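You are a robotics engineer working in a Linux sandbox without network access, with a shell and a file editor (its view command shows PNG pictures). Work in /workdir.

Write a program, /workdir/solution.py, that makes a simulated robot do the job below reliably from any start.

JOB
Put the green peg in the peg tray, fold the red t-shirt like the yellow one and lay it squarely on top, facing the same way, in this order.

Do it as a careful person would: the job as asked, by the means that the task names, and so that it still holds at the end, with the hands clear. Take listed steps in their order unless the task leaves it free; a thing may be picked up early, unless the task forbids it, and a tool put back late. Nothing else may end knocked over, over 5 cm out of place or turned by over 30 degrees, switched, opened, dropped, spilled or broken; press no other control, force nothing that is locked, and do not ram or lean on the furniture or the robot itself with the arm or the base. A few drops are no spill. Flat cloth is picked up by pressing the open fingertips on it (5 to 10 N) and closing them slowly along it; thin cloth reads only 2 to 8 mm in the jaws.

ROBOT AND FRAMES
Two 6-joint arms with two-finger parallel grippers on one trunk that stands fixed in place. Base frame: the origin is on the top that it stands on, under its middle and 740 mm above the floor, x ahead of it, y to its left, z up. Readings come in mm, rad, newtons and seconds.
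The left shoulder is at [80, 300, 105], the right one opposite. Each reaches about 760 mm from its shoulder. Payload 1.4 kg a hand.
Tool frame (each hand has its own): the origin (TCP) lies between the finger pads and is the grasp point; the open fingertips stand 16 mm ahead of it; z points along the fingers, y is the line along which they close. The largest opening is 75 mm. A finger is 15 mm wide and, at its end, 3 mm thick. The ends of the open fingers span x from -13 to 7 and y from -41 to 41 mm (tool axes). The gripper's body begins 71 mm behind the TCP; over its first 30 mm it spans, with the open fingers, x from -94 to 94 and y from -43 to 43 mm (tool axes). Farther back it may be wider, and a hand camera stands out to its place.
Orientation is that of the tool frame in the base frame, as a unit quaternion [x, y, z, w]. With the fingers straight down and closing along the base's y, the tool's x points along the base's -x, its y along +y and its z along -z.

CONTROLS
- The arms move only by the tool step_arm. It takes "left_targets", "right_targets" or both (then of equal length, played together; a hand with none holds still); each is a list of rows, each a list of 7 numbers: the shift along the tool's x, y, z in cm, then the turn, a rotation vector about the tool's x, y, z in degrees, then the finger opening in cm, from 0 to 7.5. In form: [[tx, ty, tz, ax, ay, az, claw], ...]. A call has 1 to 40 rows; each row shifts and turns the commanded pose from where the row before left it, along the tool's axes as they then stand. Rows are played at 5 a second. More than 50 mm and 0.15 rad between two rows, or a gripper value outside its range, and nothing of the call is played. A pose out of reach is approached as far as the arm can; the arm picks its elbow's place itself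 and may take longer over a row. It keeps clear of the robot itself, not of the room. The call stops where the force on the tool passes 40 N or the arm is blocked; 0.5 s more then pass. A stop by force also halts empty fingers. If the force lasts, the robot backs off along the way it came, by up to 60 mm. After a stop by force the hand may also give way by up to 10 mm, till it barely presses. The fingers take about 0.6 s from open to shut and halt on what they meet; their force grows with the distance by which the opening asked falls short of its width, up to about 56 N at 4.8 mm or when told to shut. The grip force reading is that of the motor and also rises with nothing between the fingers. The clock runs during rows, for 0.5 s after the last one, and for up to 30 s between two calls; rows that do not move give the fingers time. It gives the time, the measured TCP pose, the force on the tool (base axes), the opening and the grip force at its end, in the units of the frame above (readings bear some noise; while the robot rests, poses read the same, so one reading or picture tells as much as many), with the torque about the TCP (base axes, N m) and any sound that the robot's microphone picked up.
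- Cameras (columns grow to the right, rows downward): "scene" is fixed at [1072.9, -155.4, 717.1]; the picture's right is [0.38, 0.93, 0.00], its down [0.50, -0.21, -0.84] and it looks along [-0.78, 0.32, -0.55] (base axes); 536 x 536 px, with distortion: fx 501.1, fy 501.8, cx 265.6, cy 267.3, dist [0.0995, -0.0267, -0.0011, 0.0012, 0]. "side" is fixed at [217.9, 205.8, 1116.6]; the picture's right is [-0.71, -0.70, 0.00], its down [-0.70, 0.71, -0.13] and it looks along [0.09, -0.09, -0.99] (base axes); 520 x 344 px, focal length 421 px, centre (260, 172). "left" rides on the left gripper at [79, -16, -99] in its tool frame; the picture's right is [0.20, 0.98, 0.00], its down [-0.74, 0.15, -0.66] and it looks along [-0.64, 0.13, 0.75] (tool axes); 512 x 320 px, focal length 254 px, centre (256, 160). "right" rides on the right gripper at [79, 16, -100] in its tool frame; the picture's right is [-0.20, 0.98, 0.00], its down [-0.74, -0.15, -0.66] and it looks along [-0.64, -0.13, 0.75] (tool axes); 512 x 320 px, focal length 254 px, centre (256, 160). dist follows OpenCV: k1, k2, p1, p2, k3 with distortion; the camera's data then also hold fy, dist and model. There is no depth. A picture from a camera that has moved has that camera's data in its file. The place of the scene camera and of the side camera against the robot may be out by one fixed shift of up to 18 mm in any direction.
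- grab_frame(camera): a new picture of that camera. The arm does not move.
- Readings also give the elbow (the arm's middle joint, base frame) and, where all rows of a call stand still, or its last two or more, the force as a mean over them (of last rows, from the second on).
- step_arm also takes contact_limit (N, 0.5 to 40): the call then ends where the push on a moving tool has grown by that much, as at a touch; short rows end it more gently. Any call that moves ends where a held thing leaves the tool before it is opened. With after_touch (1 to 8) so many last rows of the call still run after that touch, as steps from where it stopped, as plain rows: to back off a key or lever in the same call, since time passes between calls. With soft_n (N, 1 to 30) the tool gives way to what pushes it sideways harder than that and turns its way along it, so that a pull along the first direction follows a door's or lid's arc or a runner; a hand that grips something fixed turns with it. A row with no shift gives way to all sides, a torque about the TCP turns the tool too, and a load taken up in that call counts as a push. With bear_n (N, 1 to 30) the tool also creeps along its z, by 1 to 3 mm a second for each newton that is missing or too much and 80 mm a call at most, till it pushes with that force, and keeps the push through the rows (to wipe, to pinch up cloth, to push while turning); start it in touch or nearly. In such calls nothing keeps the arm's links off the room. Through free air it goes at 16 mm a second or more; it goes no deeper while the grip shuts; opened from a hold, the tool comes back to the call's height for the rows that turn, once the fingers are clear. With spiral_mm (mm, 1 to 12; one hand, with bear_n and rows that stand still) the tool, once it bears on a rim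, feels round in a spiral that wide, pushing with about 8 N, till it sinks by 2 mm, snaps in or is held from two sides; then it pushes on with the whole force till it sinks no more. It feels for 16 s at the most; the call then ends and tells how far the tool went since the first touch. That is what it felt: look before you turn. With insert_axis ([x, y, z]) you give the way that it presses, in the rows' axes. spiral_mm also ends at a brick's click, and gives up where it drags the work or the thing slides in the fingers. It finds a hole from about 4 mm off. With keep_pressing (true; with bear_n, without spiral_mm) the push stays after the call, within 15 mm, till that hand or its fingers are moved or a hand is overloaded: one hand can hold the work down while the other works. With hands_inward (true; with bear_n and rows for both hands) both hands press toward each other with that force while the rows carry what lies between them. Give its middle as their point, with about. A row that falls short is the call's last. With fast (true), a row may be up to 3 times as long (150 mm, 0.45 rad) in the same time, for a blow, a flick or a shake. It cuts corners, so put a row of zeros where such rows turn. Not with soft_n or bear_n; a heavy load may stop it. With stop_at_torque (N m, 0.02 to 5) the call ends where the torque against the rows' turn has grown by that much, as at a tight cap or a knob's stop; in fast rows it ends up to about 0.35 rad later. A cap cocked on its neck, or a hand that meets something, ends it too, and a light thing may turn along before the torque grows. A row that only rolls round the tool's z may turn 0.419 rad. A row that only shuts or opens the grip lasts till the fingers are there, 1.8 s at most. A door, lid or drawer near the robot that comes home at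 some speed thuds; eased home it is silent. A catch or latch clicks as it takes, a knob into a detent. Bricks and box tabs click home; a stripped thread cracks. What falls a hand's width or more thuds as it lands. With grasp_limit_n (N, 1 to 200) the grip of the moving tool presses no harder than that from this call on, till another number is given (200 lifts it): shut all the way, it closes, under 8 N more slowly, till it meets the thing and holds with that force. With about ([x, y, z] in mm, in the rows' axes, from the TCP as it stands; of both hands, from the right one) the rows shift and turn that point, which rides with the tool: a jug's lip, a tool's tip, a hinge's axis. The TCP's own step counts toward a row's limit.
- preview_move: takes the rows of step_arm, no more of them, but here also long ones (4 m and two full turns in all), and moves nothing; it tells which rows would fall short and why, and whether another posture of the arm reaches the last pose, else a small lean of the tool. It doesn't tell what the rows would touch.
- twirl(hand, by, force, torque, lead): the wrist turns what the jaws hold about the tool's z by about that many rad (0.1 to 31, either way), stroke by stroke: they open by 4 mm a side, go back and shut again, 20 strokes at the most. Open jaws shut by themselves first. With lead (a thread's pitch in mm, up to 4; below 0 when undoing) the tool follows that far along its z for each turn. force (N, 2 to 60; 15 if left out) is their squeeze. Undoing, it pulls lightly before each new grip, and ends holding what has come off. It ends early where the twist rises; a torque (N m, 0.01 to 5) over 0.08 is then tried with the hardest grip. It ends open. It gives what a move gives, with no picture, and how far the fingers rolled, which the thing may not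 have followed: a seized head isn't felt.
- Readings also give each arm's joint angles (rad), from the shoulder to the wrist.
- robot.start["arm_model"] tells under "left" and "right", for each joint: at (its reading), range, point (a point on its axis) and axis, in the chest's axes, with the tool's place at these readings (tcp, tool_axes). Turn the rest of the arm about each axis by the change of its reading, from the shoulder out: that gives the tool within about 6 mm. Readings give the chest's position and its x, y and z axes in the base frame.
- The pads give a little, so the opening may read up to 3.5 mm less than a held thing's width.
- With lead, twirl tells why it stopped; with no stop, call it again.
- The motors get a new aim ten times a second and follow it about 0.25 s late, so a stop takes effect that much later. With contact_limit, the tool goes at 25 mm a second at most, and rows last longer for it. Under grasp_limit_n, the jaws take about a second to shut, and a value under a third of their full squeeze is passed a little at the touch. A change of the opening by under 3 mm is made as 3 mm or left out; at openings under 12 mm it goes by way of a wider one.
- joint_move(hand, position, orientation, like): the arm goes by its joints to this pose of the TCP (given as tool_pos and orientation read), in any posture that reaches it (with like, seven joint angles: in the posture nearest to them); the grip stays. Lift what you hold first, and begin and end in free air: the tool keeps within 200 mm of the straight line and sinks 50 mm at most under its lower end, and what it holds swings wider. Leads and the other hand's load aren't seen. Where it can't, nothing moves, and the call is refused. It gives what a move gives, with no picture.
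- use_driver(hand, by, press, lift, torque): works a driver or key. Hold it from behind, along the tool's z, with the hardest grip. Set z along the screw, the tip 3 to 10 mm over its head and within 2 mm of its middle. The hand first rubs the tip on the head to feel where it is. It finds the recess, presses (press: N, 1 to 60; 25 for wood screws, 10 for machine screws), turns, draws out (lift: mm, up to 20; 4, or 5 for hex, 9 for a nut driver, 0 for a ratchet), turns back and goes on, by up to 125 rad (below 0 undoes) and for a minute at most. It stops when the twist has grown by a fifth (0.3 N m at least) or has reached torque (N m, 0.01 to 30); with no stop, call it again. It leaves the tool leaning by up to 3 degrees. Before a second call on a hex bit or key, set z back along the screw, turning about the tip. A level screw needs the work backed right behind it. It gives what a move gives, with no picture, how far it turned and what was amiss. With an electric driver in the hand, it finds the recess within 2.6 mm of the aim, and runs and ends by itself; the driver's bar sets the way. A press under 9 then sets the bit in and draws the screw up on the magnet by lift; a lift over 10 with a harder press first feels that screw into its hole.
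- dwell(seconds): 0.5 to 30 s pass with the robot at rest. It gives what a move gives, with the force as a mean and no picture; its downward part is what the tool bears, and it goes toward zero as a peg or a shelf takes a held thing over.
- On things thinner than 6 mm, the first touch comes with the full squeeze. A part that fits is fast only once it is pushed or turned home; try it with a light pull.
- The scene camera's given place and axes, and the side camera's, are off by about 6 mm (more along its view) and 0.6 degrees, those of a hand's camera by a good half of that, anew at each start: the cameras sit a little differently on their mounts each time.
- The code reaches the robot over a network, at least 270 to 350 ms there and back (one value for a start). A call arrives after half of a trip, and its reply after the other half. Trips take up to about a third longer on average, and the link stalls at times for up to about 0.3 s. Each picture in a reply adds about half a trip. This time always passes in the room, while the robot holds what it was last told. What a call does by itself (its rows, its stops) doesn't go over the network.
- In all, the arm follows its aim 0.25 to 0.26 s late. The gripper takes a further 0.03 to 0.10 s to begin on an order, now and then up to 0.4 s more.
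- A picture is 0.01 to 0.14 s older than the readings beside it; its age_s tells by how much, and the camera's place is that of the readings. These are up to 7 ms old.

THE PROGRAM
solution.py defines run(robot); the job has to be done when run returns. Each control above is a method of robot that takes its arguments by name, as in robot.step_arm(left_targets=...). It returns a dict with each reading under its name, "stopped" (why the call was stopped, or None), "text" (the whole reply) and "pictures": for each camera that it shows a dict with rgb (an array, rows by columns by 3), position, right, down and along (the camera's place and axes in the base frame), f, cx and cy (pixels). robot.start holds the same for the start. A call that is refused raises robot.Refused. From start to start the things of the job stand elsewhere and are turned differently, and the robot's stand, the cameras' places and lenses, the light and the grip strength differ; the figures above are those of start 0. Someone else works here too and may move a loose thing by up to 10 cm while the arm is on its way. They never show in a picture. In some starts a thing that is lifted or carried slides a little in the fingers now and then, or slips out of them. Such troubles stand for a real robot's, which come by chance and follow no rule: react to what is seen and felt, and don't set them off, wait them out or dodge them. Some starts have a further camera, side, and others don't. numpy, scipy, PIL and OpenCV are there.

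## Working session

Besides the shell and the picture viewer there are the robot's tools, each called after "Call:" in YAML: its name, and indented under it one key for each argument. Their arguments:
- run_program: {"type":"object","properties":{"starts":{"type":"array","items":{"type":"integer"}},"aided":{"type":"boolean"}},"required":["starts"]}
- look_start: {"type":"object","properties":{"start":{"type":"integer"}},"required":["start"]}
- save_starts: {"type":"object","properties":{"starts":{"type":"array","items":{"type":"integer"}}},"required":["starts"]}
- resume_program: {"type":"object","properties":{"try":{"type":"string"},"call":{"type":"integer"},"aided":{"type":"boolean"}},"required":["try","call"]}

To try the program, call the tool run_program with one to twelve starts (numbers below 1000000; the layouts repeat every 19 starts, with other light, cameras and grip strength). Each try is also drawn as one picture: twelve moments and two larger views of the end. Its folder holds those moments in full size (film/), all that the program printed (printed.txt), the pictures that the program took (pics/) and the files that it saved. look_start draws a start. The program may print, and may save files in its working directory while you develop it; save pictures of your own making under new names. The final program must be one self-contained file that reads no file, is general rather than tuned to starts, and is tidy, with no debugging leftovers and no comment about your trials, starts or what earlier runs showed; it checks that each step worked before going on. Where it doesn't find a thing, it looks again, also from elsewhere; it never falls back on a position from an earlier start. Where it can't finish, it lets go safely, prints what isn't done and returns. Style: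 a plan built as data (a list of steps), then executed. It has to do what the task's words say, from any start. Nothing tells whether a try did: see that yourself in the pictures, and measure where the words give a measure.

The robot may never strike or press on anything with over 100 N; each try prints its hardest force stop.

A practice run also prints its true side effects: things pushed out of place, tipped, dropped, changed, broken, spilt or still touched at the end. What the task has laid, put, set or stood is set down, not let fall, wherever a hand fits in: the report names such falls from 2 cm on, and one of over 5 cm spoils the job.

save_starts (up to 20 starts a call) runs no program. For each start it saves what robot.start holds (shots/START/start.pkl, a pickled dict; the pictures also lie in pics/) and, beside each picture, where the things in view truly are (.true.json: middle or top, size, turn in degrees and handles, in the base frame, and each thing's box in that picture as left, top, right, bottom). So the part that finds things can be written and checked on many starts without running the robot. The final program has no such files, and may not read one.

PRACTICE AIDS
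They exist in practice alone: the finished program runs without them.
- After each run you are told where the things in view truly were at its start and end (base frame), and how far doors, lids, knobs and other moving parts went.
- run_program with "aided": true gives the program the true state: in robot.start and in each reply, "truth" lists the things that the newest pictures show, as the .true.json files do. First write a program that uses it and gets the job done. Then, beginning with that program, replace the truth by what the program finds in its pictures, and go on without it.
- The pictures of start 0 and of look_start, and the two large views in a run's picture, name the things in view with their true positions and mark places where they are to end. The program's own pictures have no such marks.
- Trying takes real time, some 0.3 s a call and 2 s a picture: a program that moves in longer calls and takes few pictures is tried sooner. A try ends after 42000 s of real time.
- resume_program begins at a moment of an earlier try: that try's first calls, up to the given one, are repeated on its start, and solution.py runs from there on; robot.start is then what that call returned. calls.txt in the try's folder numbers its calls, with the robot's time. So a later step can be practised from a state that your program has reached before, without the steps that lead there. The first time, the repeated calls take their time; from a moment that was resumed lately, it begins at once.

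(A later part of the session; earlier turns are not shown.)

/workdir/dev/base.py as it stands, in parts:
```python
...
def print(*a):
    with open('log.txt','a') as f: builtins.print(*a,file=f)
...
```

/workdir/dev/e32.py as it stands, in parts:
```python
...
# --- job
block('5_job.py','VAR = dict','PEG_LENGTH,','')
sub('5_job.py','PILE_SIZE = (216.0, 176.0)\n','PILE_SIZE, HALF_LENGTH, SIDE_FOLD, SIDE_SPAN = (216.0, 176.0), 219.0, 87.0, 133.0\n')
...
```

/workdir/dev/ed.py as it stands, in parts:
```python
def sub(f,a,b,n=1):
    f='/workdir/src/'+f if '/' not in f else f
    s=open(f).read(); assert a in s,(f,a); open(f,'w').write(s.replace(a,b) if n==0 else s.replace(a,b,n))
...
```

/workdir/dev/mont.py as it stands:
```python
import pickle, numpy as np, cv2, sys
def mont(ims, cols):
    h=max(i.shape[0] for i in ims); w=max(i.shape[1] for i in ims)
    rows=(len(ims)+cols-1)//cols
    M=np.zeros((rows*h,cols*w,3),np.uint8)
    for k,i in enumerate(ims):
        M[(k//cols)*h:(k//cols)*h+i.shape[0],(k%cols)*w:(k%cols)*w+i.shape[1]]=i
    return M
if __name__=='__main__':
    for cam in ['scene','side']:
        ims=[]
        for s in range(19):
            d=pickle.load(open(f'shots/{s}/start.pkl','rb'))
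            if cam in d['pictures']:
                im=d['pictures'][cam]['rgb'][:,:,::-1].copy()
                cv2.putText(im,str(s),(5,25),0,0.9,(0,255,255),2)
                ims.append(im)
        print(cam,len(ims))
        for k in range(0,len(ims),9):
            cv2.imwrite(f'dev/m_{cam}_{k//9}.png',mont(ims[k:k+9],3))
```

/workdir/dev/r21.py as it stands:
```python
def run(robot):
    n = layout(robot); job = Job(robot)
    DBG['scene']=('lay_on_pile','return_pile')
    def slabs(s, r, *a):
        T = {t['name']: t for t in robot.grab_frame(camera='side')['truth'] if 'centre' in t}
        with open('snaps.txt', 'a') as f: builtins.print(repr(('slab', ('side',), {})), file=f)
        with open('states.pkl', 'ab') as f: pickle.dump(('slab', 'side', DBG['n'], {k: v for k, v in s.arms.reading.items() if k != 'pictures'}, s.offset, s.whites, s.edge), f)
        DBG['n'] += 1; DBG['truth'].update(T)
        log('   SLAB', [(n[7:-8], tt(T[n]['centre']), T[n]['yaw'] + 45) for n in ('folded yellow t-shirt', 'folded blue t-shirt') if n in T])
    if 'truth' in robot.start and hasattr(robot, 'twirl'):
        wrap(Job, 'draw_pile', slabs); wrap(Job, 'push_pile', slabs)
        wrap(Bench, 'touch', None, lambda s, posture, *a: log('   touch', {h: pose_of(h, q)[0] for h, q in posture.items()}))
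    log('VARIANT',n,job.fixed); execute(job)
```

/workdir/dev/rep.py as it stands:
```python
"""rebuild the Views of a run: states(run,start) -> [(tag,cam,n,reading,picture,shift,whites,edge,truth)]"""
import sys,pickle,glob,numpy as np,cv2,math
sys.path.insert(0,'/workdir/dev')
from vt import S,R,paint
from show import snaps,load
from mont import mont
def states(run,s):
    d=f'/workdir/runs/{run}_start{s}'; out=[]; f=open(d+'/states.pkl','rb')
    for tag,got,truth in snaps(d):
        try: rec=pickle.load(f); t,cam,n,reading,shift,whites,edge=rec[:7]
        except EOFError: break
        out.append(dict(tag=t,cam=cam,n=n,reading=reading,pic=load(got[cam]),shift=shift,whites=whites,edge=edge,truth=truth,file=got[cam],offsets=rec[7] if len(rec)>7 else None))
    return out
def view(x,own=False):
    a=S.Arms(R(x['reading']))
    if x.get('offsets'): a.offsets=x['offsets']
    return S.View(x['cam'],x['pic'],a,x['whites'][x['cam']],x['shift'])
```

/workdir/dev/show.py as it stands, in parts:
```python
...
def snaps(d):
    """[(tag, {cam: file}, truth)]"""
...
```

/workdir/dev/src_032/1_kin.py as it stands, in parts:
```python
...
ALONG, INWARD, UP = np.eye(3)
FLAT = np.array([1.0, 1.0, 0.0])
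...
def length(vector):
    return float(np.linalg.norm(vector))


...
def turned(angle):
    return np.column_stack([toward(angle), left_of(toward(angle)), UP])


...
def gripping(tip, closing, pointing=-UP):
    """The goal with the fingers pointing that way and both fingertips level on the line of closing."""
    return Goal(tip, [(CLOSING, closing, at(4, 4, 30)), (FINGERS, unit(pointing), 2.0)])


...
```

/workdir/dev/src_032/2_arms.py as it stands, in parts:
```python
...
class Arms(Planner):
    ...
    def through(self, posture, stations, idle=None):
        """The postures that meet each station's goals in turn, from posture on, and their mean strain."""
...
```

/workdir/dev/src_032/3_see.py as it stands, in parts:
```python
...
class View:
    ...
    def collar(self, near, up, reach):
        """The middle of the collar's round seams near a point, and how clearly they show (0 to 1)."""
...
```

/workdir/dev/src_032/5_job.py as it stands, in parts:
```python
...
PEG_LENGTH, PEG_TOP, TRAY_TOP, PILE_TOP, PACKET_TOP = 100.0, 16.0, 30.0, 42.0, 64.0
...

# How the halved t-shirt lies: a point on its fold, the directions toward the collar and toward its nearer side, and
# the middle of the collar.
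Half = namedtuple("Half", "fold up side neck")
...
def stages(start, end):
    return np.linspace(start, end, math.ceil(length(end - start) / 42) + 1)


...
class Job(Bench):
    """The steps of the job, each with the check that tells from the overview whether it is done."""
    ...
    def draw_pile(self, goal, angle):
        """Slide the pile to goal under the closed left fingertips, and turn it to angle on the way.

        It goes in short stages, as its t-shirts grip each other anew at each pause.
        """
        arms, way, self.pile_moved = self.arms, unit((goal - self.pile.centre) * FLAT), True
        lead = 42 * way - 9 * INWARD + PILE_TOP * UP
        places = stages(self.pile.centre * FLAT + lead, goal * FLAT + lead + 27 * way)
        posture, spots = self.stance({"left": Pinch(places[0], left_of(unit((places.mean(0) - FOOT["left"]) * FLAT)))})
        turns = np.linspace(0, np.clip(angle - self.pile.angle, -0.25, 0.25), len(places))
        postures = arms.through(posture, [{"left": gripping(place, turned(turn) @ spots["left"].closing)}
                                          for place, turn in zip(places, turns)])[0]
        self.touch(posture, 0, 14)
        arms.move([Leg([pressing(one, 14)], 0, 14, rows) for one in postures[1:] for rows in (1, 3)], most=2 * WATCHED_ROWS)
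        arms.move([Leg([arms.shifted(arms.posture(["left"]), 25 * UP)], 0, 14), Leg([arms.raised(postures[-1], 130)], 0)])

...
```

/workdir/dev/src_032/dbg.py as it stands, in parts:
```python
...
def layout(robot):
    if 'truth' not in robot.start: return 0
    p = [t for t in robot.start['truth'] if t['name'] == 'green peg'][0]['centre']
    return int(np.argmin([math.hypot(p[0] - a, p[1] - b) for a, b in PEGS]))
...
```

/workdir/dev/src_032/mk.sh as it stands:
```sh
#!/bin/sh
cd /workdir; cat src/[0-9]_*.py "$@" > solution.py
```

```bash
cd /workdir; python3 dev/linetab.py 026 | cut -c5-
```

```text
 247 L0  edge -381 neck-edge 160 true -226 clar 0.34 0.34 up   0 line  87 pinch-edge R 73 L 73 miss v L -1 R 11 | neck to fold1  83 fold2  91 edges  -83  91
 248 L1  edge -385 neck-edge 131 true -250 clar 0.59 0.59 up  -1 line  87 pinch-edge R 48 L 45 miss v L -1 R  4 | neck to fold1  99 fold2  66 edges  -85  80
 250 L3  edge -341 neck-edge 110 true -222 clar 0.43 0.62 up   1 line  76 pinch-edge R 30 L 33 miss v L  4 R 16 | neck to fold1  74 fold2 106 edges  -97  82
 251 L4  edge -325 neck-edge 106 true -224 clar 0.65 0.68 up  -1 line  77 pinch-edge R 32 L 30 miss v L  4 R  7 | neck to fold1  74 fold2 108 edges  -85  97
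 252 L5  edge -337 neck-edge 111 true -217 clar 0.68 0.58 up  -2 line  83 pinch-edge R 34 L 30 miss v L  3 R  6 | neck to fold1  91 fold2  71 edges  -74  89
 271 L5  edge -335 neck-edge 100 true -233 clar 0.58 0.68 up  -1 line  73 pinch-edge R 31 L 28 miss v L -3 R 15 | neck to fold1  76 fold2 126 edges -102 100
 253 L6  edge -333 neck-edge 104 true -228 clar 0.22 0.60 up  -1 line  75 pinch-edge R 32 L 30 miss v L  5 R  5 | neck to fold1  70 fold2 105 edges  -88  87
 254 L7  edge -391 neck-edge 133 true -250 clar 0.48 0.45 up   1 line  87 pinch-edge R 41 L 44 miss v L 13 R 17 | neck to fold1  79 fold2  94 edges  -93  80
 255 L8  edge -329 neck-edge 123 true -212 clar 0.40 0.29 up   1 line  87 pinch-edge R 31 L 34 miss v L -8 R  4 | neck to fold1  84 fold2  87 edges  -85  86
 256 L9  edge -365 neck-edge 108 true -270 clar 0.52 0.52 up  -3 line  82 pinch-edge R 38 L 30 miss v L-10 R  4 | neck to fold1  80 fold2  86 edges  -81  85
 258 L11 edge -331 neck-edge 113 true -221 clar 0.34 0.36 up  -4 line  87 pinch-edge R 41 L 31 miss v L -4 R  5 | neck to fold1  87 fold2  96 edges  -97  86
 263 L16 edge -381 neck-edge 138 true -246 clar 0.56 0.39 up   0 line  87 pinch-edge R 51 L 51 miss v L  4 R 17 | neck to fold1  76 fold2 100 edges  -92  84
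```

```bash
cd /workdir; python3 - <<'EOF'
import sys; sys.path.insert(0,'/workdir/dev')
from rep import *
for d in sorted(glob.glob('runs/026_start*')):
    T=snaps(d)[-1][2]; r=T['red t-shirt']
    if d.endswith('247'): print(r); print(T['folded yellow t-shirt'])
    cs=np.array(r['corners'])[:,:2]
    print(d[-3:],r.get('size'),r.get('yaw'),[round(float(np.linalg.norm(cs[i]-cs[i-1]))) for i in range(4)],r['top_z'],r['lies_open'])
EOF
grep -h -A25 "yellow" shots/0/pics/*side.true.json 2>/dev/null | tr -d ' \n' | head -c 900; ls shots/0 shots/0/pics 2>/dev/null
```

```text
{'name': 'red t-shirt', 'centre': [600.0, 291.0, 53.0], 'corners': [[732.0, 287.0, 46.0], [584.0, 435.0, 46.0], [469.0, 302.0, 54.0], [614.0, 156.0, 58.0]], 'top_z': 76.0, 'own_corners': [[522.0, 330.0, 43.0], [540.0, 355.0, 44.0], [533.0, 285.0, 56.0], [609.0, 321.0, 43.0]], 'lies_open': 0.28, 'neck': [517.0, 374.0, 41.0]}
{'name': 'folded yellow t-shirt', 'centre': [600.0, 288.0, 31.0], 'size': [189.0, 229.0, 21.0], 'yaw': 48.0, 'tilt': 0, 'foot_top_z': [21.0, 42.0]}
247 None None [176, 209, 176, 206] 76.0 0.28
248 None None [172, 197, 161, 214] 76.0 0.26
250 None None [172, 204, 188, 206] 75.0 0.29
251 None None [188, 200, 179, 202] 74.0 0.28
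252 None None [173, 212, 157, 213] 79.0 0.28
253 None None [169, 219, 184, 199] 78.0 0.29
254 None None [184, 205, 171, 207] 79.0 0.27
255 None None [169, 204, 171, 212] 82.0 0.27
256 None None [163, 205, 173, 211] 81.0 0.28
258 None None [175, 208, 190, 200] 79.0 0.29
263 None None [172, 205, 182, 207] 73.0 0.29
271 None None [222, 216, 216, 183] 67.0 0.33
{"time_s":0.0,"things":[{"name":"greenpeg","centre":[252.0,-82.0,8.0],"size":[102.0,18.0,16.0],"yaw":65.0,"tilt":0,"foot_top_z":[0.0,16.0],"box":[305,134,342,153]},{"name":"pegtray","top":[421.0,533.0,5.0],"size":[140.0,75.0],"yaw":42.0},{"name":"redt-shirt","centre":[318.0,105.0,26.0],"corners":[[410.0,146.0,31.0],[272.0,231.0,7.0],[238.0,23.0,8.0],[401.0,22.0,5.0]],"top_z":73.0,"own_corners":[[306.0,119.0,1.0],[310.0,52.0,1.0],[313.0,10.0,5.0],[293.0,200.0,1.0]],"lies_open":0.24,"neck":[266.0,2.0,1.0],"box":[220,133,302,223]},{"name":"foldedyellowt-shirt","centre":[606.0,292.0,31.0],"size":[189.0,229.0,21.0],"yaw":46.0,"tilt":0,"foot_top_z":[21.0,42.0],"box":[93,108,161,193]},{"name":"foldedbluet-shirt","centre":[605.0,289.0,10.0],"size":[189.0,229.0,21.0],"yaw":43.0,"tilt":0,"foot_top_z":[-2.0,22.0],"box":[107,108,165,157]},{"name":"pegtray","centre":[421.0,533.0,15.0],"size":[150.0,8shots/0:
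pics
start.pkl

shots/0/pics:
000_left.json
000_left.png
000_left.true.json
000_right.json
000_right.png
000_right.true.json
000_scene.json
000_scene.png
000_scene.true.json
000_side.json
000_side.png
000_side.true.json
```

```bash
cd /workdir; for r in 018 020 021 022 024 026; do f=$(ls runs/${r}_start*/solution.py | head -1); echo $r; grep -n "left = right + across\|inmost =\|end = at(" $f | cut -c1-170; done; for d in runs/026_start*; do echo -n "${d: -3} L$(( ${d: -3} % 19 )) "; sed -n '/== fold_in_half/,/done?/p' $d/log.txt | grep "pinch {" | sed 's/misses.*//; s/array//g' | cut -c1-150; grep "lie " $d/log.txt | tail -1; done
```

```text
018
1046:        left = right + across * min(np.clip((neck - right) @ across - 178 - edge, 185, 250), length(left - right))
1049:        end = at(100, min(-104 - span / 2, edge + 165))
020
1050:        left = right + across * min(np.clip((neck - right) @ across - 178 - edge, 185, 250), length(left - right))
1053:        end = at(100, min(-104 - span / 2, edge + 165))
021
1077:        left = right + across * min(np.clip((neck - right) @ across - 178 - edge, 185, 250), length(left - right))
1081:        end = at(100, min(-104 - span / 2, edge + 165))
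022
1083:        left = right + across * min(np.clip(beside - 158 - edge, 185, 265), length(left - right))
1087:        end = at(103, np.clip(edge + 66 + span - beside, -108, -92) - span / 2)
024
1083:        left = right + across * min(np.clip(beside - 158 - edge, 185, 265), length(left - right))
1087:        end = at(103, np.clip(edge + 66 + span - beside, -108, -92) - span / 2)
026
1146:        left = right + across * min(np.clip(beside - 158 - edge, 185, 265), length(left - right))
1150:        inmost = np.clip(edge + 70 + length(left - right) - beside, -108, -80)
1151:        end = at(max(103, 172 + 0.75 * inmost), inmost - span / 2)
247 L0    pinch {'left': (([314.2, -51.9,   3. ]), -27), 'right': (([ 194.3, -288.2,    3. ]), 153)} 
   lie 427 -27 [ 436.5 -294.9    0. ]
248 L1    pinch {'left': (([260.4, -63.9,   3. ]), -8), 'right': (([ 225.2, -326.5,    3. ]), 172)} 
   lie 433 -8 [ 452.8 -277.4    0. ]
250 L3    pinch {'left': (([297.1, -15.6,   3. ]), -12), 'right': (([ 242.9, -275. ,    3. ]), 168)} 
   lie 431 -12 [ 474.8 -236.1    0. ]
251 L4    pinch {'left': (([296.7, -45.9,   3. ]), -16), 'right': (([ 228.4, -280.9,    3. ]), 164)} 
   lie 427 -16 [ 460.4 -267.4    0. ]
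252 L5    pinch {'left': (([285.7, -28.1,   3. ]), -17), 'right': (([ 207.8, -281.4,    3. ]), 163)} 
   lie 436 -17 [ 442.7 -262.7    0. ]
253 L6    pinch {'left': (([310.3, -30.4,   3. ]), -16), 'right': (([ 237.5, -284.1,    3. ]), 164)} 
   lie 426 -16 [ 472.5 -259.     0. ]
254 L7    pinch {'left': (([298.5, -66.1,   3. ]), -8), 'right': (([ 260.4, -328.3,    3. ]), 172)} 
   lie 423 -8 [ 487.2 -290.2    0. ]
255 L8    pinch {'left': (([283.6, -52.3,   3. ]), -8), 'right': (([ 251. , -288.5,    3. ]), 172)} 
   lie 404 -8 [ 477.2 -251.6    0. ]
256 L9    pinch {'left': (([284.1, -37. ,   3. ]), -11), 'right': (([ 234.2, -294.9,    3. ]), 169)} 
   lie 428 -11 [ 463.  -265.2    0. ]
258 L11    pinch {'left': (([287.2, -29.9,   3. ]), -15), 'right': (([ 221.3, -269.4,    3. ]), 165)} 
   lie 404 -15 [ 452.4 -254.8    0. ]
263 L16    pinch {'left': (([292.9, -69.1,   3. ]), -9), 'right': (([ 250.9, -330.7,    3. ]), 171)} 
   lie 426 -9 [ 481.  -278.8    0. ]
271 L5    pinch {'left': (([273.4, -20.5,   3. ]), -13), 'right': (([ 211.7, -278.2,    3. ]), 167)} 
   lie 425 -13 [ 445.3 -243.2    0. ]
```

```bash
cd /workdir; cat > dev/e33.py <<'EOF'
import sys; sys.path.insert(0,'/workdir/dev')
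from ed import *
sub('5_job.py','beside - 158 - edge','beside - 164 - edge'); sub('5_job.py','edge + 70 + length(left - right)','edge + 80 + length(left - right)')
sub('5_job.py','''        lead = 42 * way - 9 * INWARD + PILE_TOP * UP
        places = stages(self.pile.centre * FLAT + lead, goal * FLAT + lead + 27 * way)
''','''        top, turn = PILE_TOP * UP - 11 * INWARD, np.clip(angle - self.pile.angle, -0.25, 0.25)
        places = stages(self.pile.centre * FLAT + top + 42 * turned(-turn) @ way, goal * FLAT + top + 69 * way)
''')
sub('5_job.py','''        turns = np.linspace(0, np.clip(angle - self.pile.angle, -0.25, 0.25), len(places))
        postures = arms.through(posture, [{"left": gripping(place, turned(turn) @ spots["left"].closing)}
                                          for place, turn in zip(places, turns)])[0]''','''        postures = arms.through(posture, [{"left": gripping(place, turned(part) @ spots["left"].closing)}
                                          for place, part in zip(places, np.linspace(0, turn, len(places)))])[0]''')
sub('5_job.py','''        It goes in short stages, as its t-shirts grip each other anew at each pause.
''','''        The pile swings into line behind the fingertips.  It goes in short stages, as its t-shirts grip each other
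        anew at each pause.
''')
sub('5_job.py','''the directions toward the collar and toward its nearer side, and
# the middle of the collar.''','''the directions toward the collar and along the fold, away from
# the table's edge, and the middle of the collar.''')
s=open('/workdir/dev/r21.py').read()
s=s.replace("n = layout(robot); job = Job(robot)","n = layout(robot); job = Job(robot)\n    if n in (14, 15, 16, 17, 18): job.fixed = ['scene']")
open('/workdir/dev/r33.py','w').write(s)
EOF
python3 dev/e33.py; src/mk.sh src/dbg.py dev/r33.py; python3 dev/fake2.py 3 4 5 6 8 9 11 13 17 | grep "WARN\|SETB\|SHORT\|Not done\|Error\|^start"; cp -r src dev/src_033; python3 -c "print([(s,s%19) for s in (421,422,423,424,426,429,431,432,433,434,435,436)])"
```

```text
start 3 cpu 5.1 clock 219.7
start 4 cpu 5.0 clock 213.2
start 5 cpu 4.9 clock 207.6
start 6 cpu 5.2 clock 224.3
start 8 cpu 5.3 clock 222.8
start 9 cpu 5.1 clock 219.2
start 11 cpu 4.9 clock 224.7
start 13 cpu 4.8 clock 208.5
start 17 cpu 5.5 clock 226.0
WARN open_heap OWN right [  19.3 -273.7  118.9]
[(421, 3), (422, 4), (423, 5), (424, 6), (426, 8), (429, 11), (431, 13), (432, 14), (433, 15), (434, 16), (435, 17), (436, 18)]
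```

Call:
run_program:
  starts: [421,422,423,424,426,429,431,432,433,434,435,436]
  aided: true

```text
start 421: the program ran to its end; ended at 252 s after 99 calls; force stops 0; side effects: none; picture: runs/033_start421/film.png
truly, at the start (base frame, mm): green peg middle [315.0, -24.0, 8.0], turned 12.0 degrees; peg tray top [390.0, 568.0, 5.0], turned 9.0 degrees; red t-shirt middle [294.0, 173.0, 26.0], its own corners (two of the hem, then the upper outer ends) [[281.0, 187.0, 1.0], [284.0, 121.0, 1.0], [287.0, 78.0, 5.0], [270.0, 269.0, 1.0]], the middle of its top edge [241.0, 71.0, 1.0], 24% lying open; peg tray middle [390.0, 568.0, 15.0], turned 9.0 degrees; folded yellow t-shirt middle [660.0, 421.0, 31.0], turned 41.0 degrees; folded blue t-shirt middle [661.0, 420.0, 10.0], turned 39.0 degrees; blue peg middle [391.0, 590.0, 13.0], turned 12.0 degrees
truly, at the end (base frame, mm): green peg middle [393.0, 552.0, 13.0], turned 4.0 degrees; peg tray top [389.0, 567.0, 5.0], turned 8.0 degrees; red t-shirt middle [651.0, 400.0, 54.0], its own corners (two of the hem, then the upper outer ends) [[596.0, 437.0, 45.0], [583.0, 481.0, 43.0], [608.0, 391.0, 53.0], [651.0, 439.0, 42.0]], the middle of its top edge [556.0, 472.0, 43.0], 30% lying open; blue peg middle [391.0, 590.0, 13.0], turned 11.0 degrees; peg tray middle [389.0, 567.0, 15.0], turned 8.0 degrees
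Done.

start 422: the program ran to its end; ended at 239 s after 95 calls; force stops 0; side effects: none; picture: runs/033_start422/film.png
truly, at the start (base frame, mm): green peg middle [235.0, -58.0, 8.0], turned 9.0 degrees; peg tray top [349.0, 503.0, 5.0], turned 50.0 degrees; red t-shirt middle [322.0, 81.0, 26.0], its own corners (two of the hem, then the upper outer ends) [[316.0, 99.0, 1.0], [296.0, 35.0, 1.0], [283.0, -5.0, 5.0], [333.0, 179.0, 1.0]], the middle of its top edge [237.0, 4.0, 1.0], 24% lying open; peg tray middle [349.0, 503.0, 15.0], turned 50.0 degrees; folded yellow t-shirt middle [615.0, 364.0, 31.0], turned 46.0 degrees; folded blue t-shirt middle [614.0, 361.0, 10.0], turned 43.0 degrees; blue peg middle [336.0, 521.0, 13.0], turned 53.0 degrees
truly, at the end (base frame, mm): green peg middle [360.0, 502.0, 13.0], turned 53.0 degrees; peg tray top [349.0, 503.0, 5.0], turned 50.0 degrees; red t-shirt middle [620.0, 360.0, 54.0], its own corners (two of the hem, then the upper outer ends) [[581.0, 429.0, 50.0], [584.0, 460.0, 43.0], [619.0, 343.0, 52.0], [605.0, 419.0, 45.0]], the middle of its top edge [535.0, 419.0, 45.0], 27% lying open; blue peg middle [336.0, 521.0, 13.0], turned 53.0 degrees; peg tray middle [349.0, 503.0, 15.0], turned 50.0 degrees
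Done.

start 423: the program ran to its end; ended at 238 s after 94 calls; force stops 0; side effects: none; picture: runs/033_start423/film.png
truly, at the start (base frame, mm): green peg middle [181.0, -95.0, 8.0], turned 174.0 degrees; peg tray top [321.0, 423.0, 5.0], turned 76.0 degrees; red t-shirt middle [230.0, 71.0, 26.0], its own corners (two of the hem, then the upper outer ends) [[219.0, 87.0, 1.0], [213.0, 20.0, 1.0], [210.0, -22.0, 5.0], [219.0, 169.0, 1.0]], the middle of its top edge [163.0, -23.0, 1.0], 24% lying open; folded yellow t-shirt middle [541.0, 309.0, 31.0], turned 52.0 degrees; folded blue t-shirt middle [536.0, 304.0, 10.0], turned 50.0 degrees; peg tray middle [321.0, 423.0, 15.0], turned 76.0 degrees; blue peg middle [301.0, 433.0, 13.0], turned 79.0 degrees
truly, at the end (base frame, mm): green peg middle [341.0, 419.0, 13.0], turned -99.0 degrees; peg tray top [322.0, 423.0, 5.0], turned 76.0 degrees; red t-shirt middle [551.0, 283.0, 55.0], its own corners (two of the hem, then the upper outer ends) [[521.0, 336.0, 44.0], [508.0, 362.0, 50.0], [492.0, 316.0, 48.0], [577.0, 319.0, 43.0]], the middle of its top edge [461.0, 365.0, 46.0], 29% lying open; blue peg middle [302.0, 433.0, 13.0], turned 79.0 degrees; peg tray middle [322.0, 423.0, 15.0], turned 76.0 degrees
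Done.

start 424: the program ran to its end; ended at 257 s after 99 calls; force stops 0; side effects: none; picture: runs/033_start424/film.png
truly, at the start (base frame, mm): green peg middle [191.0, -144.0, 8.0], turned 41.0 degrees; peg tray top [422.0, 605.0, 5.0], turned 17.0 degrees; red t-shirt middle [394.0, 234.0, 26.0], its own corners (two of the hem, then the upper outer ends) [[389.0, 253.0, 1.0], [361.0, 192.0, 1.0], [344.0, 153.0, 5.0], [416.0, 331.0, 1.0]], the middle of its top edge [300.0, 168.0, 1.0], 24% lying open; folded yellow t-shirt middle [658.0, 424.0, 31.0], turned 53.0 degrees; folded blue t-shirt middle [652.0, 419.0, 10.0], turned 50.0 degrees; peg tray middle [422.0, 605.0, 15.0], turned 17.0 degrees; blue peg middle [420.0, 627.0, 13.0], turned 20.0 degrees
truly, at the end (base frame, mm): green peg middle [433.0, 592.0, 13.0], turned -163.0 degrees; peg tray top [422.0, 605.0, 5.0], turned 17.0 degrees; red t-shirt middle [660.0, 416.0, 53.0], its own corners (two of the hem, then the upper outer ends) [[587.0, 452.0, 43.0], [588.0, 488.0, 43.0], [611.0, 400.0, 51.0], [664.0, 464.0, 42.0]], the middle of its top edge [564.0, 474.0, 43.0], 28% lying open; blue peg middle [420.0, 627.0, 13.0], turned 20.0 degrees; peg tray middle [422.0, 605.0, 15.0], turned 17.0 degrees
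Done.

start 426: the program ran to its end; ended at 252 s after 99 calls; force stops 0; side effects: none; picture: runs/033_start426/film.png
truly, at the start (base frame, mm): green peg middle [117.0, 15.0, 8.0], turned 165.0 degrees; peg tray top [410.0, 508.0, 5.0], turned 29.0 degrees; red t-shirt middle [405.0, 144.0, 26.0], its own corners (two of the hem, then the upper outer ends) [[401.0, 162.0, 1.0], [372.0, 102.0, 1.0], [355.0, 63.0, 5.0], [429.0, 240.0, 1.0]], the middle of its top edge [310.0, 79.0, 1.0], 24% lying open; peg tray middle [410.0, 508.0, 15.0], turned 29.0 degrees; blue peg middle [404.0, 530.0, 13.0], turned 32.0 degrees; folded yellow t-shirt middle [672.0, 448.0, 31.0], turned 46.0 degrees; folded blue t-shirt middle [671.0, 445.0, 10.0], turned 43.0 degrees
truly, at the end (base frame, mm): green peg middle [423.0, 493.0, 13.0], turned -150.0 degrees; peg tray top [411.0, 508.0, 5.0], turned 29.0 degrees; red t-shirt middle [673.0, 448.0, 52.0], its own corners (two of the hem, then the upper outer ends) [[609.0, 486.0, 43.0], [585.0, 526.0, 43.0], [624.0, 424.0, 51.0], [680.0, 472.0, 46.0]], the middle of its top edge [573.0, 502.0, 47.0], 28% lying open; blue peg middle [404.0, 529.0, 13.0], turned 32.0 degrees; peg tray middle [411.0, 508.0, 15.0], turned 29.0 degrees
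Done.

start 429: the program ran to its end; ended at 254 s after 101 calls; force stops 0; side effects: none; picture: runs/033_start429/film.png
truly, at the start (base frame, mm): green peg middle [171.0, 18.0, 8.0], turned -142.0 degrees; peg tray top [388.0, 495.0, 5.0], turned 28.0 degrees; red t-shirt middle [348.0, 209.0, 26.0], its own corners (two of the hem, then the upper outer ends) [[343.0, 227.0, 1.0], [314.0, 167.0, 1.0], [296.0, 129.0, 5.0], [373.0, 304.0, 1.0]], the middle of its top edge [252.0, 145.0, 1.0], 24% lying open; peg tray middle [388.0, 495.0, 15.0], turned 28.0 degrees; blue peg middle [382.0, 516.0, 13.0], turned 31.0 degrees; folded yellow t-shirt middle [666.0, 438.0, 31.0], turned 51.0 degrees; folded blue t-shirt middle [661.0, 433.0, 10.0], turned 49.0 degrees
truly, at the end (base frame, mm): green peg middle [394.0, 485.0, 13.0], turned 26.0 degrees; peg tray top [388.0, 495.0, 5.0], turned 28.0 degrees; red t-shirt middle [655.0, 447.0, 54.0], its own corners (two of the hem, then the upper outer ends) [[574.0, 474.0, 43.0], [578.0, 511.0, 43.0], [618.0, 428.0, 54.0], [662.0, 476.0, 42.0]], the middle of its top edge [556.0, 502.0, 48.0], 28% lying open; blue peg middle [382.0, 516.0, 13.0], turned 31.0 degrees; peg tray middle [388.0, 495.0, 15.0], turned 28.0 degrees
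Done.

start 431: the program ran to its end; ended at 238 s after 93 calls; force stops 0; side effects: none; picture: runs/033_start431/film.png
truly, at the start (base frame, mm): green peg middle [273.0, -64.0, 8.0], turned 25.0 degrees; peg tray top [355.0, 448.0, 5.0], turned 84.0 degrees; red t-shirt middle [330.0, 196.0, 26.0], its own corners (two of the hem, then the upper outer ends) [[318.0, 211.0, 1.0], [320.0, 144.0, 1.0], [323.0, 102.0, 5.0], [306.0, 292.0, 1.0]], the middle of its top edge [276.0, 95.0, 1.0], 24% lying open; folded yellow t-shirt middle [559.0, 319.0, 31.0], turned 43.0 degrees; peg tray middle [355.0, 448.0, 15.0], turned 84.0 degrees; folded blue t-shirt middle [559.0, 318.0, 10.0], turned 41.0 degrees; blue peg middle [334.0, 455.0, 13.0], turned 87.0 degrees
truly, at the end (base frame, mm): green peg middle [363.0, 450.0, 13.0], turned 84.0 degrees; peg tray top [355.0, 448.0, 5.0], turned 84.0 degrees; red t-shirt middle [554.0, 317.0, 53.0], its own corners (two of the hem, then the upper outer ends) [[466.0, 355.0, 43.0], [483.0, 392.0, 43.0], [516.0, 284.0, 51.0], [545.0, 351.0, 43.0]], the middle of its top edge [483.0, 410.0, 54.0], 29% lying open; blue peg middle [334.0, 455.0, 13.0], turned 87.0 degrees; peg tray middle [355.0, 448.0, 15.0], turned 84.0 degrees
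Done.

start 432: the program ran to its end; ended at 320 s after 137 calls; force stops 0; side effects: none; picture: runs/033_start432/film.png
truly, at the start (base frame, mm): green peg middle [156.0, -32.0, 8.0], turned -65.0 degrees; peg tray top [375.0, 478.0, 5.0], turned 38.0 degrees; red t-shirt middle [390.0, 152.0, 26.0], its own corners (two of the hem, then the upper outer ends) [[387.0, 170.0, 1.0], [355.0, 111.0, 1.0], [336.0, 74.0, 5.0], [419.0, 246.0, 1.0]], the middle of its top edge [293.0, 91.0, 1.0], 24% lying open; peg tray middle [375.0, 478.0, 15.0], turned 38.0 degrees; blue peg middle [365.0, 498.0, 13.0], turned 41.0 degrees; folded yellow t-shirt middle [643.0, 351.0, 31.0], turned 48.0 degrees; folded blue t-shirt middle [640.0, 348.0, 10.0], turned 45.0 degrees
truly, at the end (base frame, mm): green peg middle [125.0, -57.0, 8.0], turned -66.0 degrees; peg tray top [375.0, 478.0, 5.0], turned 38.0 degrees; red t-shirt middle [632.0, 345.0, 53.0], its own corners (two of the hem, then the upper outer ends) [[558.0, 389.0, 43.0], [573.0, 382.0, 47.0], [621.0, 332.0, 54.0], [630.0, 381.0, 43.0]], the middle of its top edge [546.0, 427.0, 43.0], 29% lying open; blue peg middle [365.0, 498.0, 13.0], turned 41.0 degrees; peg tray middle [375.0, 478.0, 15.0], turned 38.0 degrees
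Not done: put the green peg in the tray (nothing brown of the right size is in view).

start 433: the program ran to its end; ended at 263 s after 109 calls; force stops 0; side effects: none; picture: runs/033_start433/film.png
truly, at the start (base frame, mm): green peg middle [247.0, -120.0, 8.0], turned -99.0 degrees; peg tray top [412.0, 441.0, 5.0], turned 23.0 degrees; red t-shirt middle [297.0, 48.0, 26.0], its own corners (two of the hem, then the upper outer ends) [[283.0, 61.0, 1.0], [293.0, -5.0, 1.0], [300.0, -47.0, 5.0], [264.0, 141.0, 1.0]], the middle of its top edge [255.0, -58.0, 1.0], 24% lying open; peg tray middle [412.0, 441.0, 15.0], turned 23.0 degrees; folded yellow t-shirt middle [557.0, 251.0, 31.0], turned 50.0 degrees; blue peg middle [408.0, 463.0, 13.0], turned 26.0 degrees; folded blue t-shirt middle [552.0, 247.0, 10.0], turned 48.0 degrees
truly, at the end (base frame, mm): green peg middle [424.0, 426.0, 13.0], turned 24.0 degrees; peg tray top [412.0, 440.0, 5.0], turned 23.0 degrees; red t-shirt middle [546.0, 226.0, 54.0], its own corners (two of the hem, then the upper outer ends) [[471.0, 285.0, 43.0], [514.0, 313.0, 52.0], [484.0, 230.0, 52.0], [552.0, 255.0, 44.0]], the middle of its top edge [469.0, 303.0, 47.0], 27% lying open; blue peg middle [408.0, 463.0, 13.0], turned 26.0 degrees; peg tray middle [412.0, 440.0, 15.0], turned 23.0 degrees
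Done.

start 434: the program ran to its end; ended at 253 s after 102 calls; force stops 0; side effects: none; picture: runs/033_start434/film.png
truly, at the start (base frame, mm): green peg middle [233.0, -151.0, 8.0], turned -134.0 degrees; peg tray top [401.0, 396.0, 5.0], turned 48.0 degrees; red t-shirt middle [354.0, 79.0, 26.0], its own corners (two of the hem, then the upper outer ends) [[345.0, 96.0, 1.0], [333.0, 30.0, 1.0], [326.0, -12.0, 5.0], [353.0, 178.0, 1.0]], the middle of its top edge [279.0, -8.0, 1.0], 24% lying open; peg tray middle [401.0, 396.0, 15.0], turned 48.0 degrees; blue peg middle [388.0, 415.0, 13.0], turned 51.0 degrees; folded yellow t-shirt middle [578.0, 270.0, 31.0], turned 44.0 degrees; folded blue t-shirt middle [578.0, 267.0, 10.0], turned 42.0 degrees
truly, at the end (base frame, mm): green peg middle [430.0, 384.0, 14.0], turned 49.0 degrees; peg tray top [402.0, 395.0, 5.0], turned 48.0 degrees; red t-shirt middle [554.0, 241.0, 54.0], its own corners (two of the hem, then the upper outer ends) [[468.0, 321.0, 35.0], [504.0, 313.0, 43.0], [528.0, 223.0, 51.0], [559.0, 288.0, 43.0]], the middle of its top edge [490.0, 325.0, 58.0], 26% lying open; peg tray middle [402.0, 395.0, 15.0], turned 48.0 degrees; blue peg middle [412.0, 393.0, 13.0], turned 51.0 degrees
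Done.

start 435: the program ran to its end; ended at 376 s after 146 calls; force stops 0; side effects: none; picture: runs/033_start435/film.png
truly, at the start (base frame, mm): green peg middle [59.0, -107.0, 8.0], turned -159.0 degrees; peg tray top [349.0, 372.0, 5.0], turned 13.0 degrees; red t-shirt middle [205.0, -17.0, 26.0], its own corners (two of the hem, then the upper outer ends) [[191.0, -5.0, 1.0], [202.0, -70.0, 1.0], [210.0, -112.0, 5.0], [169.0, 75.0, 1.0]], the middle of its top edge [164.0, -125.0, 1.0], 24% lying open; peg tray middle [349.0, 372.0, 15.0], turned 13.0 degrees; blue peg middle [349.0, 394.0, 13.0], turned 16.0 degrees; folded yellow t-shirt middle [477.0, 170.0, 31.0], turned 39.0 degrees; folded blue t-shirt middle [479.0, 170.0, 10.0], turned 36.0 degrees
truly, at the end (base frame, mm): green peg middle [355.0, 355.0, 13.0], turned -169.0 degrees; peg tray top [349.0, 371.0, 5.0], turned 12.0 degrees; red t-shirt middle [473.0, 161.0, 53.0], its own corners (two of the hem, then the upper outer ends) [[372.0, 206.0, 43.0], [409.0, 232.0, 43.0], [427.0, 138.0, 52.0], [471.0, 203.0, 43.0]], the middle of its top edge [390.0, 231.0, 51.0], 28% lying open; blue peg middle [349.0, 394.0, 13.0], turned 15.0 degrees; peg tray middle [349.0, 371.0, 15.0], turned 12.0 degrees
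Not done: put the pile back in its place (it did not come out right).

start 436: the program ran to its end; ended at 232 s after 100 calls; force stops 0; side effects: none; picture: runs/033_start436/film.png
truly, at the start (base frame, mm): green peg middle [191.0, 6.0, 8.0], turned -164.0 degrees; peg tray top [427.0, 518.0, 5.0], turned 10.0 degrees; red t-shirt middle [399.0, 123.0, 26.0], its own corners (two of the hem, then the upper outer ends) [[398.0, 142.0, 1.0], [359.0, 88.0, 1.0], [335.0, 54.0, 5.0], [439.0, 211.0, 1.0]], the middle of its top edge [294.0, 77.0, 1.0], 24% lying open; folded yellow t-shirt middle [565.0, 259.0, 31.0], turned 47.0 degrees; folded blue t-shirt middle [564.0, 255.0, 10.0], turned 45.0 degrees; peg tray middle [427.0, 518.0, 15.0], turned 10.0 degrees; blue peg middle [428.0, 541.0, 13.0], turned 13.0 degrees
truly, at the end (base frame, mm): green peg middle [450.0, 495.0, 25.0], turned -171.0 degrees; peg tray top [427.0, 518.0, 5.0], turned 10.0 degrees; red t-shirt middle [330.0, 85.0, 6.0], its own corners (two of the hem, then the upper outer ends) [[340.0, 167.0, 9.0], [154.0, -42.0, 11.0], [362.0, -150.0, 12.0], [467.0, 148.0, 12.0]], the middle of its top edge [503.0, 61.0, 6.0], 63% lying open; blue peg middle [428.0, 540.0, 13.0], turned 13.0 degrees; peg tray middle [427.0, 518.0, 15.0], turned 10.0 degrees
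Not done: spread the t-shirt face up (it did not come out right).
Not done: fold it in half (an earlier step failed).
Not done: bring the pile within reach of both hands (an earlier step failed).
Not done: fold its sides and lay it squarely on the pile (an earlier step failed).
```

```bash
cd /workdir; python3 dev/linetab.py 033 | cut -c5- | sed 's/clar.*line/line/'; python3 dev/fin.py 033 | cut -c1-170; grep -h SLAB runs/033_start4{21,22,23,24,26,29,31}/log.txt | awk 'NR%2==1' | cut -c1-100
```

```text
 421 L3  edge -337 neck-edge 116 true -214 line  86 pinch-edge R 30 L 30 miss v L  7 R 12 | neck to fold1  83 fold2  98 edges  -94  86
 422 L4  edge -323 neck-edge 122 true -204 line  85 pinch-edge R 30 L 35 miss v L  2 R -3 | neck to fold1  89 fold2  79 edges  -74  93
 423 L5  edge -339 neck-edge 120 true -211 line  87 pinch-edge R 33 L 33 miss v L  5 R 14 | neck to fold1  94 fold2  78 edges  -87  85
 424 L6  edge -333 neck-edge 112 true -219 line  85 pinch-edge R 35 L 30 miss v L  3 R  3 | neck to fold1  87 fold2  91 edges  -88  89
 426 L8  edge -329 neck-edge 118 true -216 line  87 pinch-edge R 35 L 32 miss v L  9 R 15 | neck to fold1  77 fold2  90 edges  -80  87
 429 L11 edge -329 neck-edge 115 true -215 line  87 pinch-edge R 34 L 30 miss v L  6 R  5 | neck to fold1  82 fold2  93 edges  -80  95
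 431 L13 edge -327 neck-edge 132 true -208 line  87 pinch-edge R 45 L 45 miss v L 11 R 14 | neck to fold1  68 fold2 112 edges  -91  89
 432 L14 edge -397 neck-edge 138 true -282 line  87 pinch-edge R 58 L 53 miss v L-13 R-17 | neck to fold1  68 fold2 105 edges  -99  74
 433 L15 edge -375 neck-edge 125 true -255 line  87 pinch-edge R 50 L 41 miss v L-10 R 14 | neck to fold1  94 fold2  80 edges  -94  79
 434 L16 edge -381 neck-edge 143 true -238 line  87 pinch-edge R 53 L 55 miss v L 11 R  2 | neck to fold1  74 fold2  89 edges  -89  73
 435 L17 edge -381 neck-edge 131 true -251 line  87 pinch-edge R 51 L 46 miss v L  7 R  2 | neck to fold1  83 fold2  91 edges  -79  94
 421 LL LR UR UL ( -90 -119) ( +84 -110) ( +88  +88) ( -98  +87) neck (  +4 +102 z43) mid ( -7 -16) top 80 yaw 86
 422 LL LR UR UL ( -85  -92) (+102 -104) ( +85  +96) ( -63 +120) neck (  +5 +102 z49) mid (+10  -1) top 87 yaw 87
 423 LL LR UR UL ( -86 -124) ( +77 -112) ( +93  +94) ( -89  +89) neck (  -9 +103 z45) mid ( -4 -19) top 77 yaw 88
 424 LL LR UR UL ( -88 -111) ( +87 -107) ( +92  +96) ( -88  +91) neck (  +3 +102 z43) mid ( +1 -10) top 77 yaw 90
 426 LL LR UR UL ( -83 -134) ( +94 -117) ( +81  +89) ( -77  +73) neck ( +10  +86 z47) mid ( +6 -27) top 77 yaw 87
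 429 LL LR UR UL ( -80 -111) ( +93 -103) ( +97  +94) ( -80  +95) neck ( +13 +103 z47) mid ( +8 -11) top 83 yaw 90
 431 LL LR UR UL ( -93 -102) ( +94  -97) ( +84 +106) ( -89 +102) neck ( +21 +110 z55) mid ( +1  -5) top 76 yaw 87
 432 LL LR UR UL (-100  -95) ( +91  -92) ( +56 +126) ( -98 +103) neck (  +6 +121 z43) mid ( -5  +2) top 81 yaw 82
 433 LL LR UR UL ( -92 -104) ( +73 -102) ( +86  +88) ( -97  +99) neck ( -15 +100 z49) mid ( -9  -7) top 77 yaw 88
 434 LL LR UR UL ( -94  -75) ( +72 -101) ( +74 +104) ( -85 +128) neck (  -1 +107 z58) mid ( -9  +2) top 78 yaw 84
 435 LL LR UR UL ( -83  -96) ( +90 -102) ( +99  +95) ( -76 +118) neck ( +12 +106 z51) mid ( +2  -0) top 75 yaw 84
   SLAB [('yellow', [419, -179, 31], 87.0), ('blue', [431, -181, 10], 84.0)]
   SLAB [('yellow', [428, -177, 31], 88.0), ('blue', [429, -180, 10], 85.0)]
   SLAB [('yellow', [409, -173, 31], 91.0), ('blue', [412, -174, 10], 89.0)]
   SLAB [('yellow', [417, -178, 31], 92.0), ('blue', [415, -180, 10], 89.0)]
   SLAB [('yellow', [425, -169, 31], 90.0), ('blue', [426, -171, 10], 87.0)]
   SLAB [('yellow', [429, -175, 31], 92.0), ('blue', [427, -177, 10], 90.0)]
   SLAB [('yellow', [430, -171, 31], 89.0), ('blue', [433, -172, 10], 87.0)]
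```

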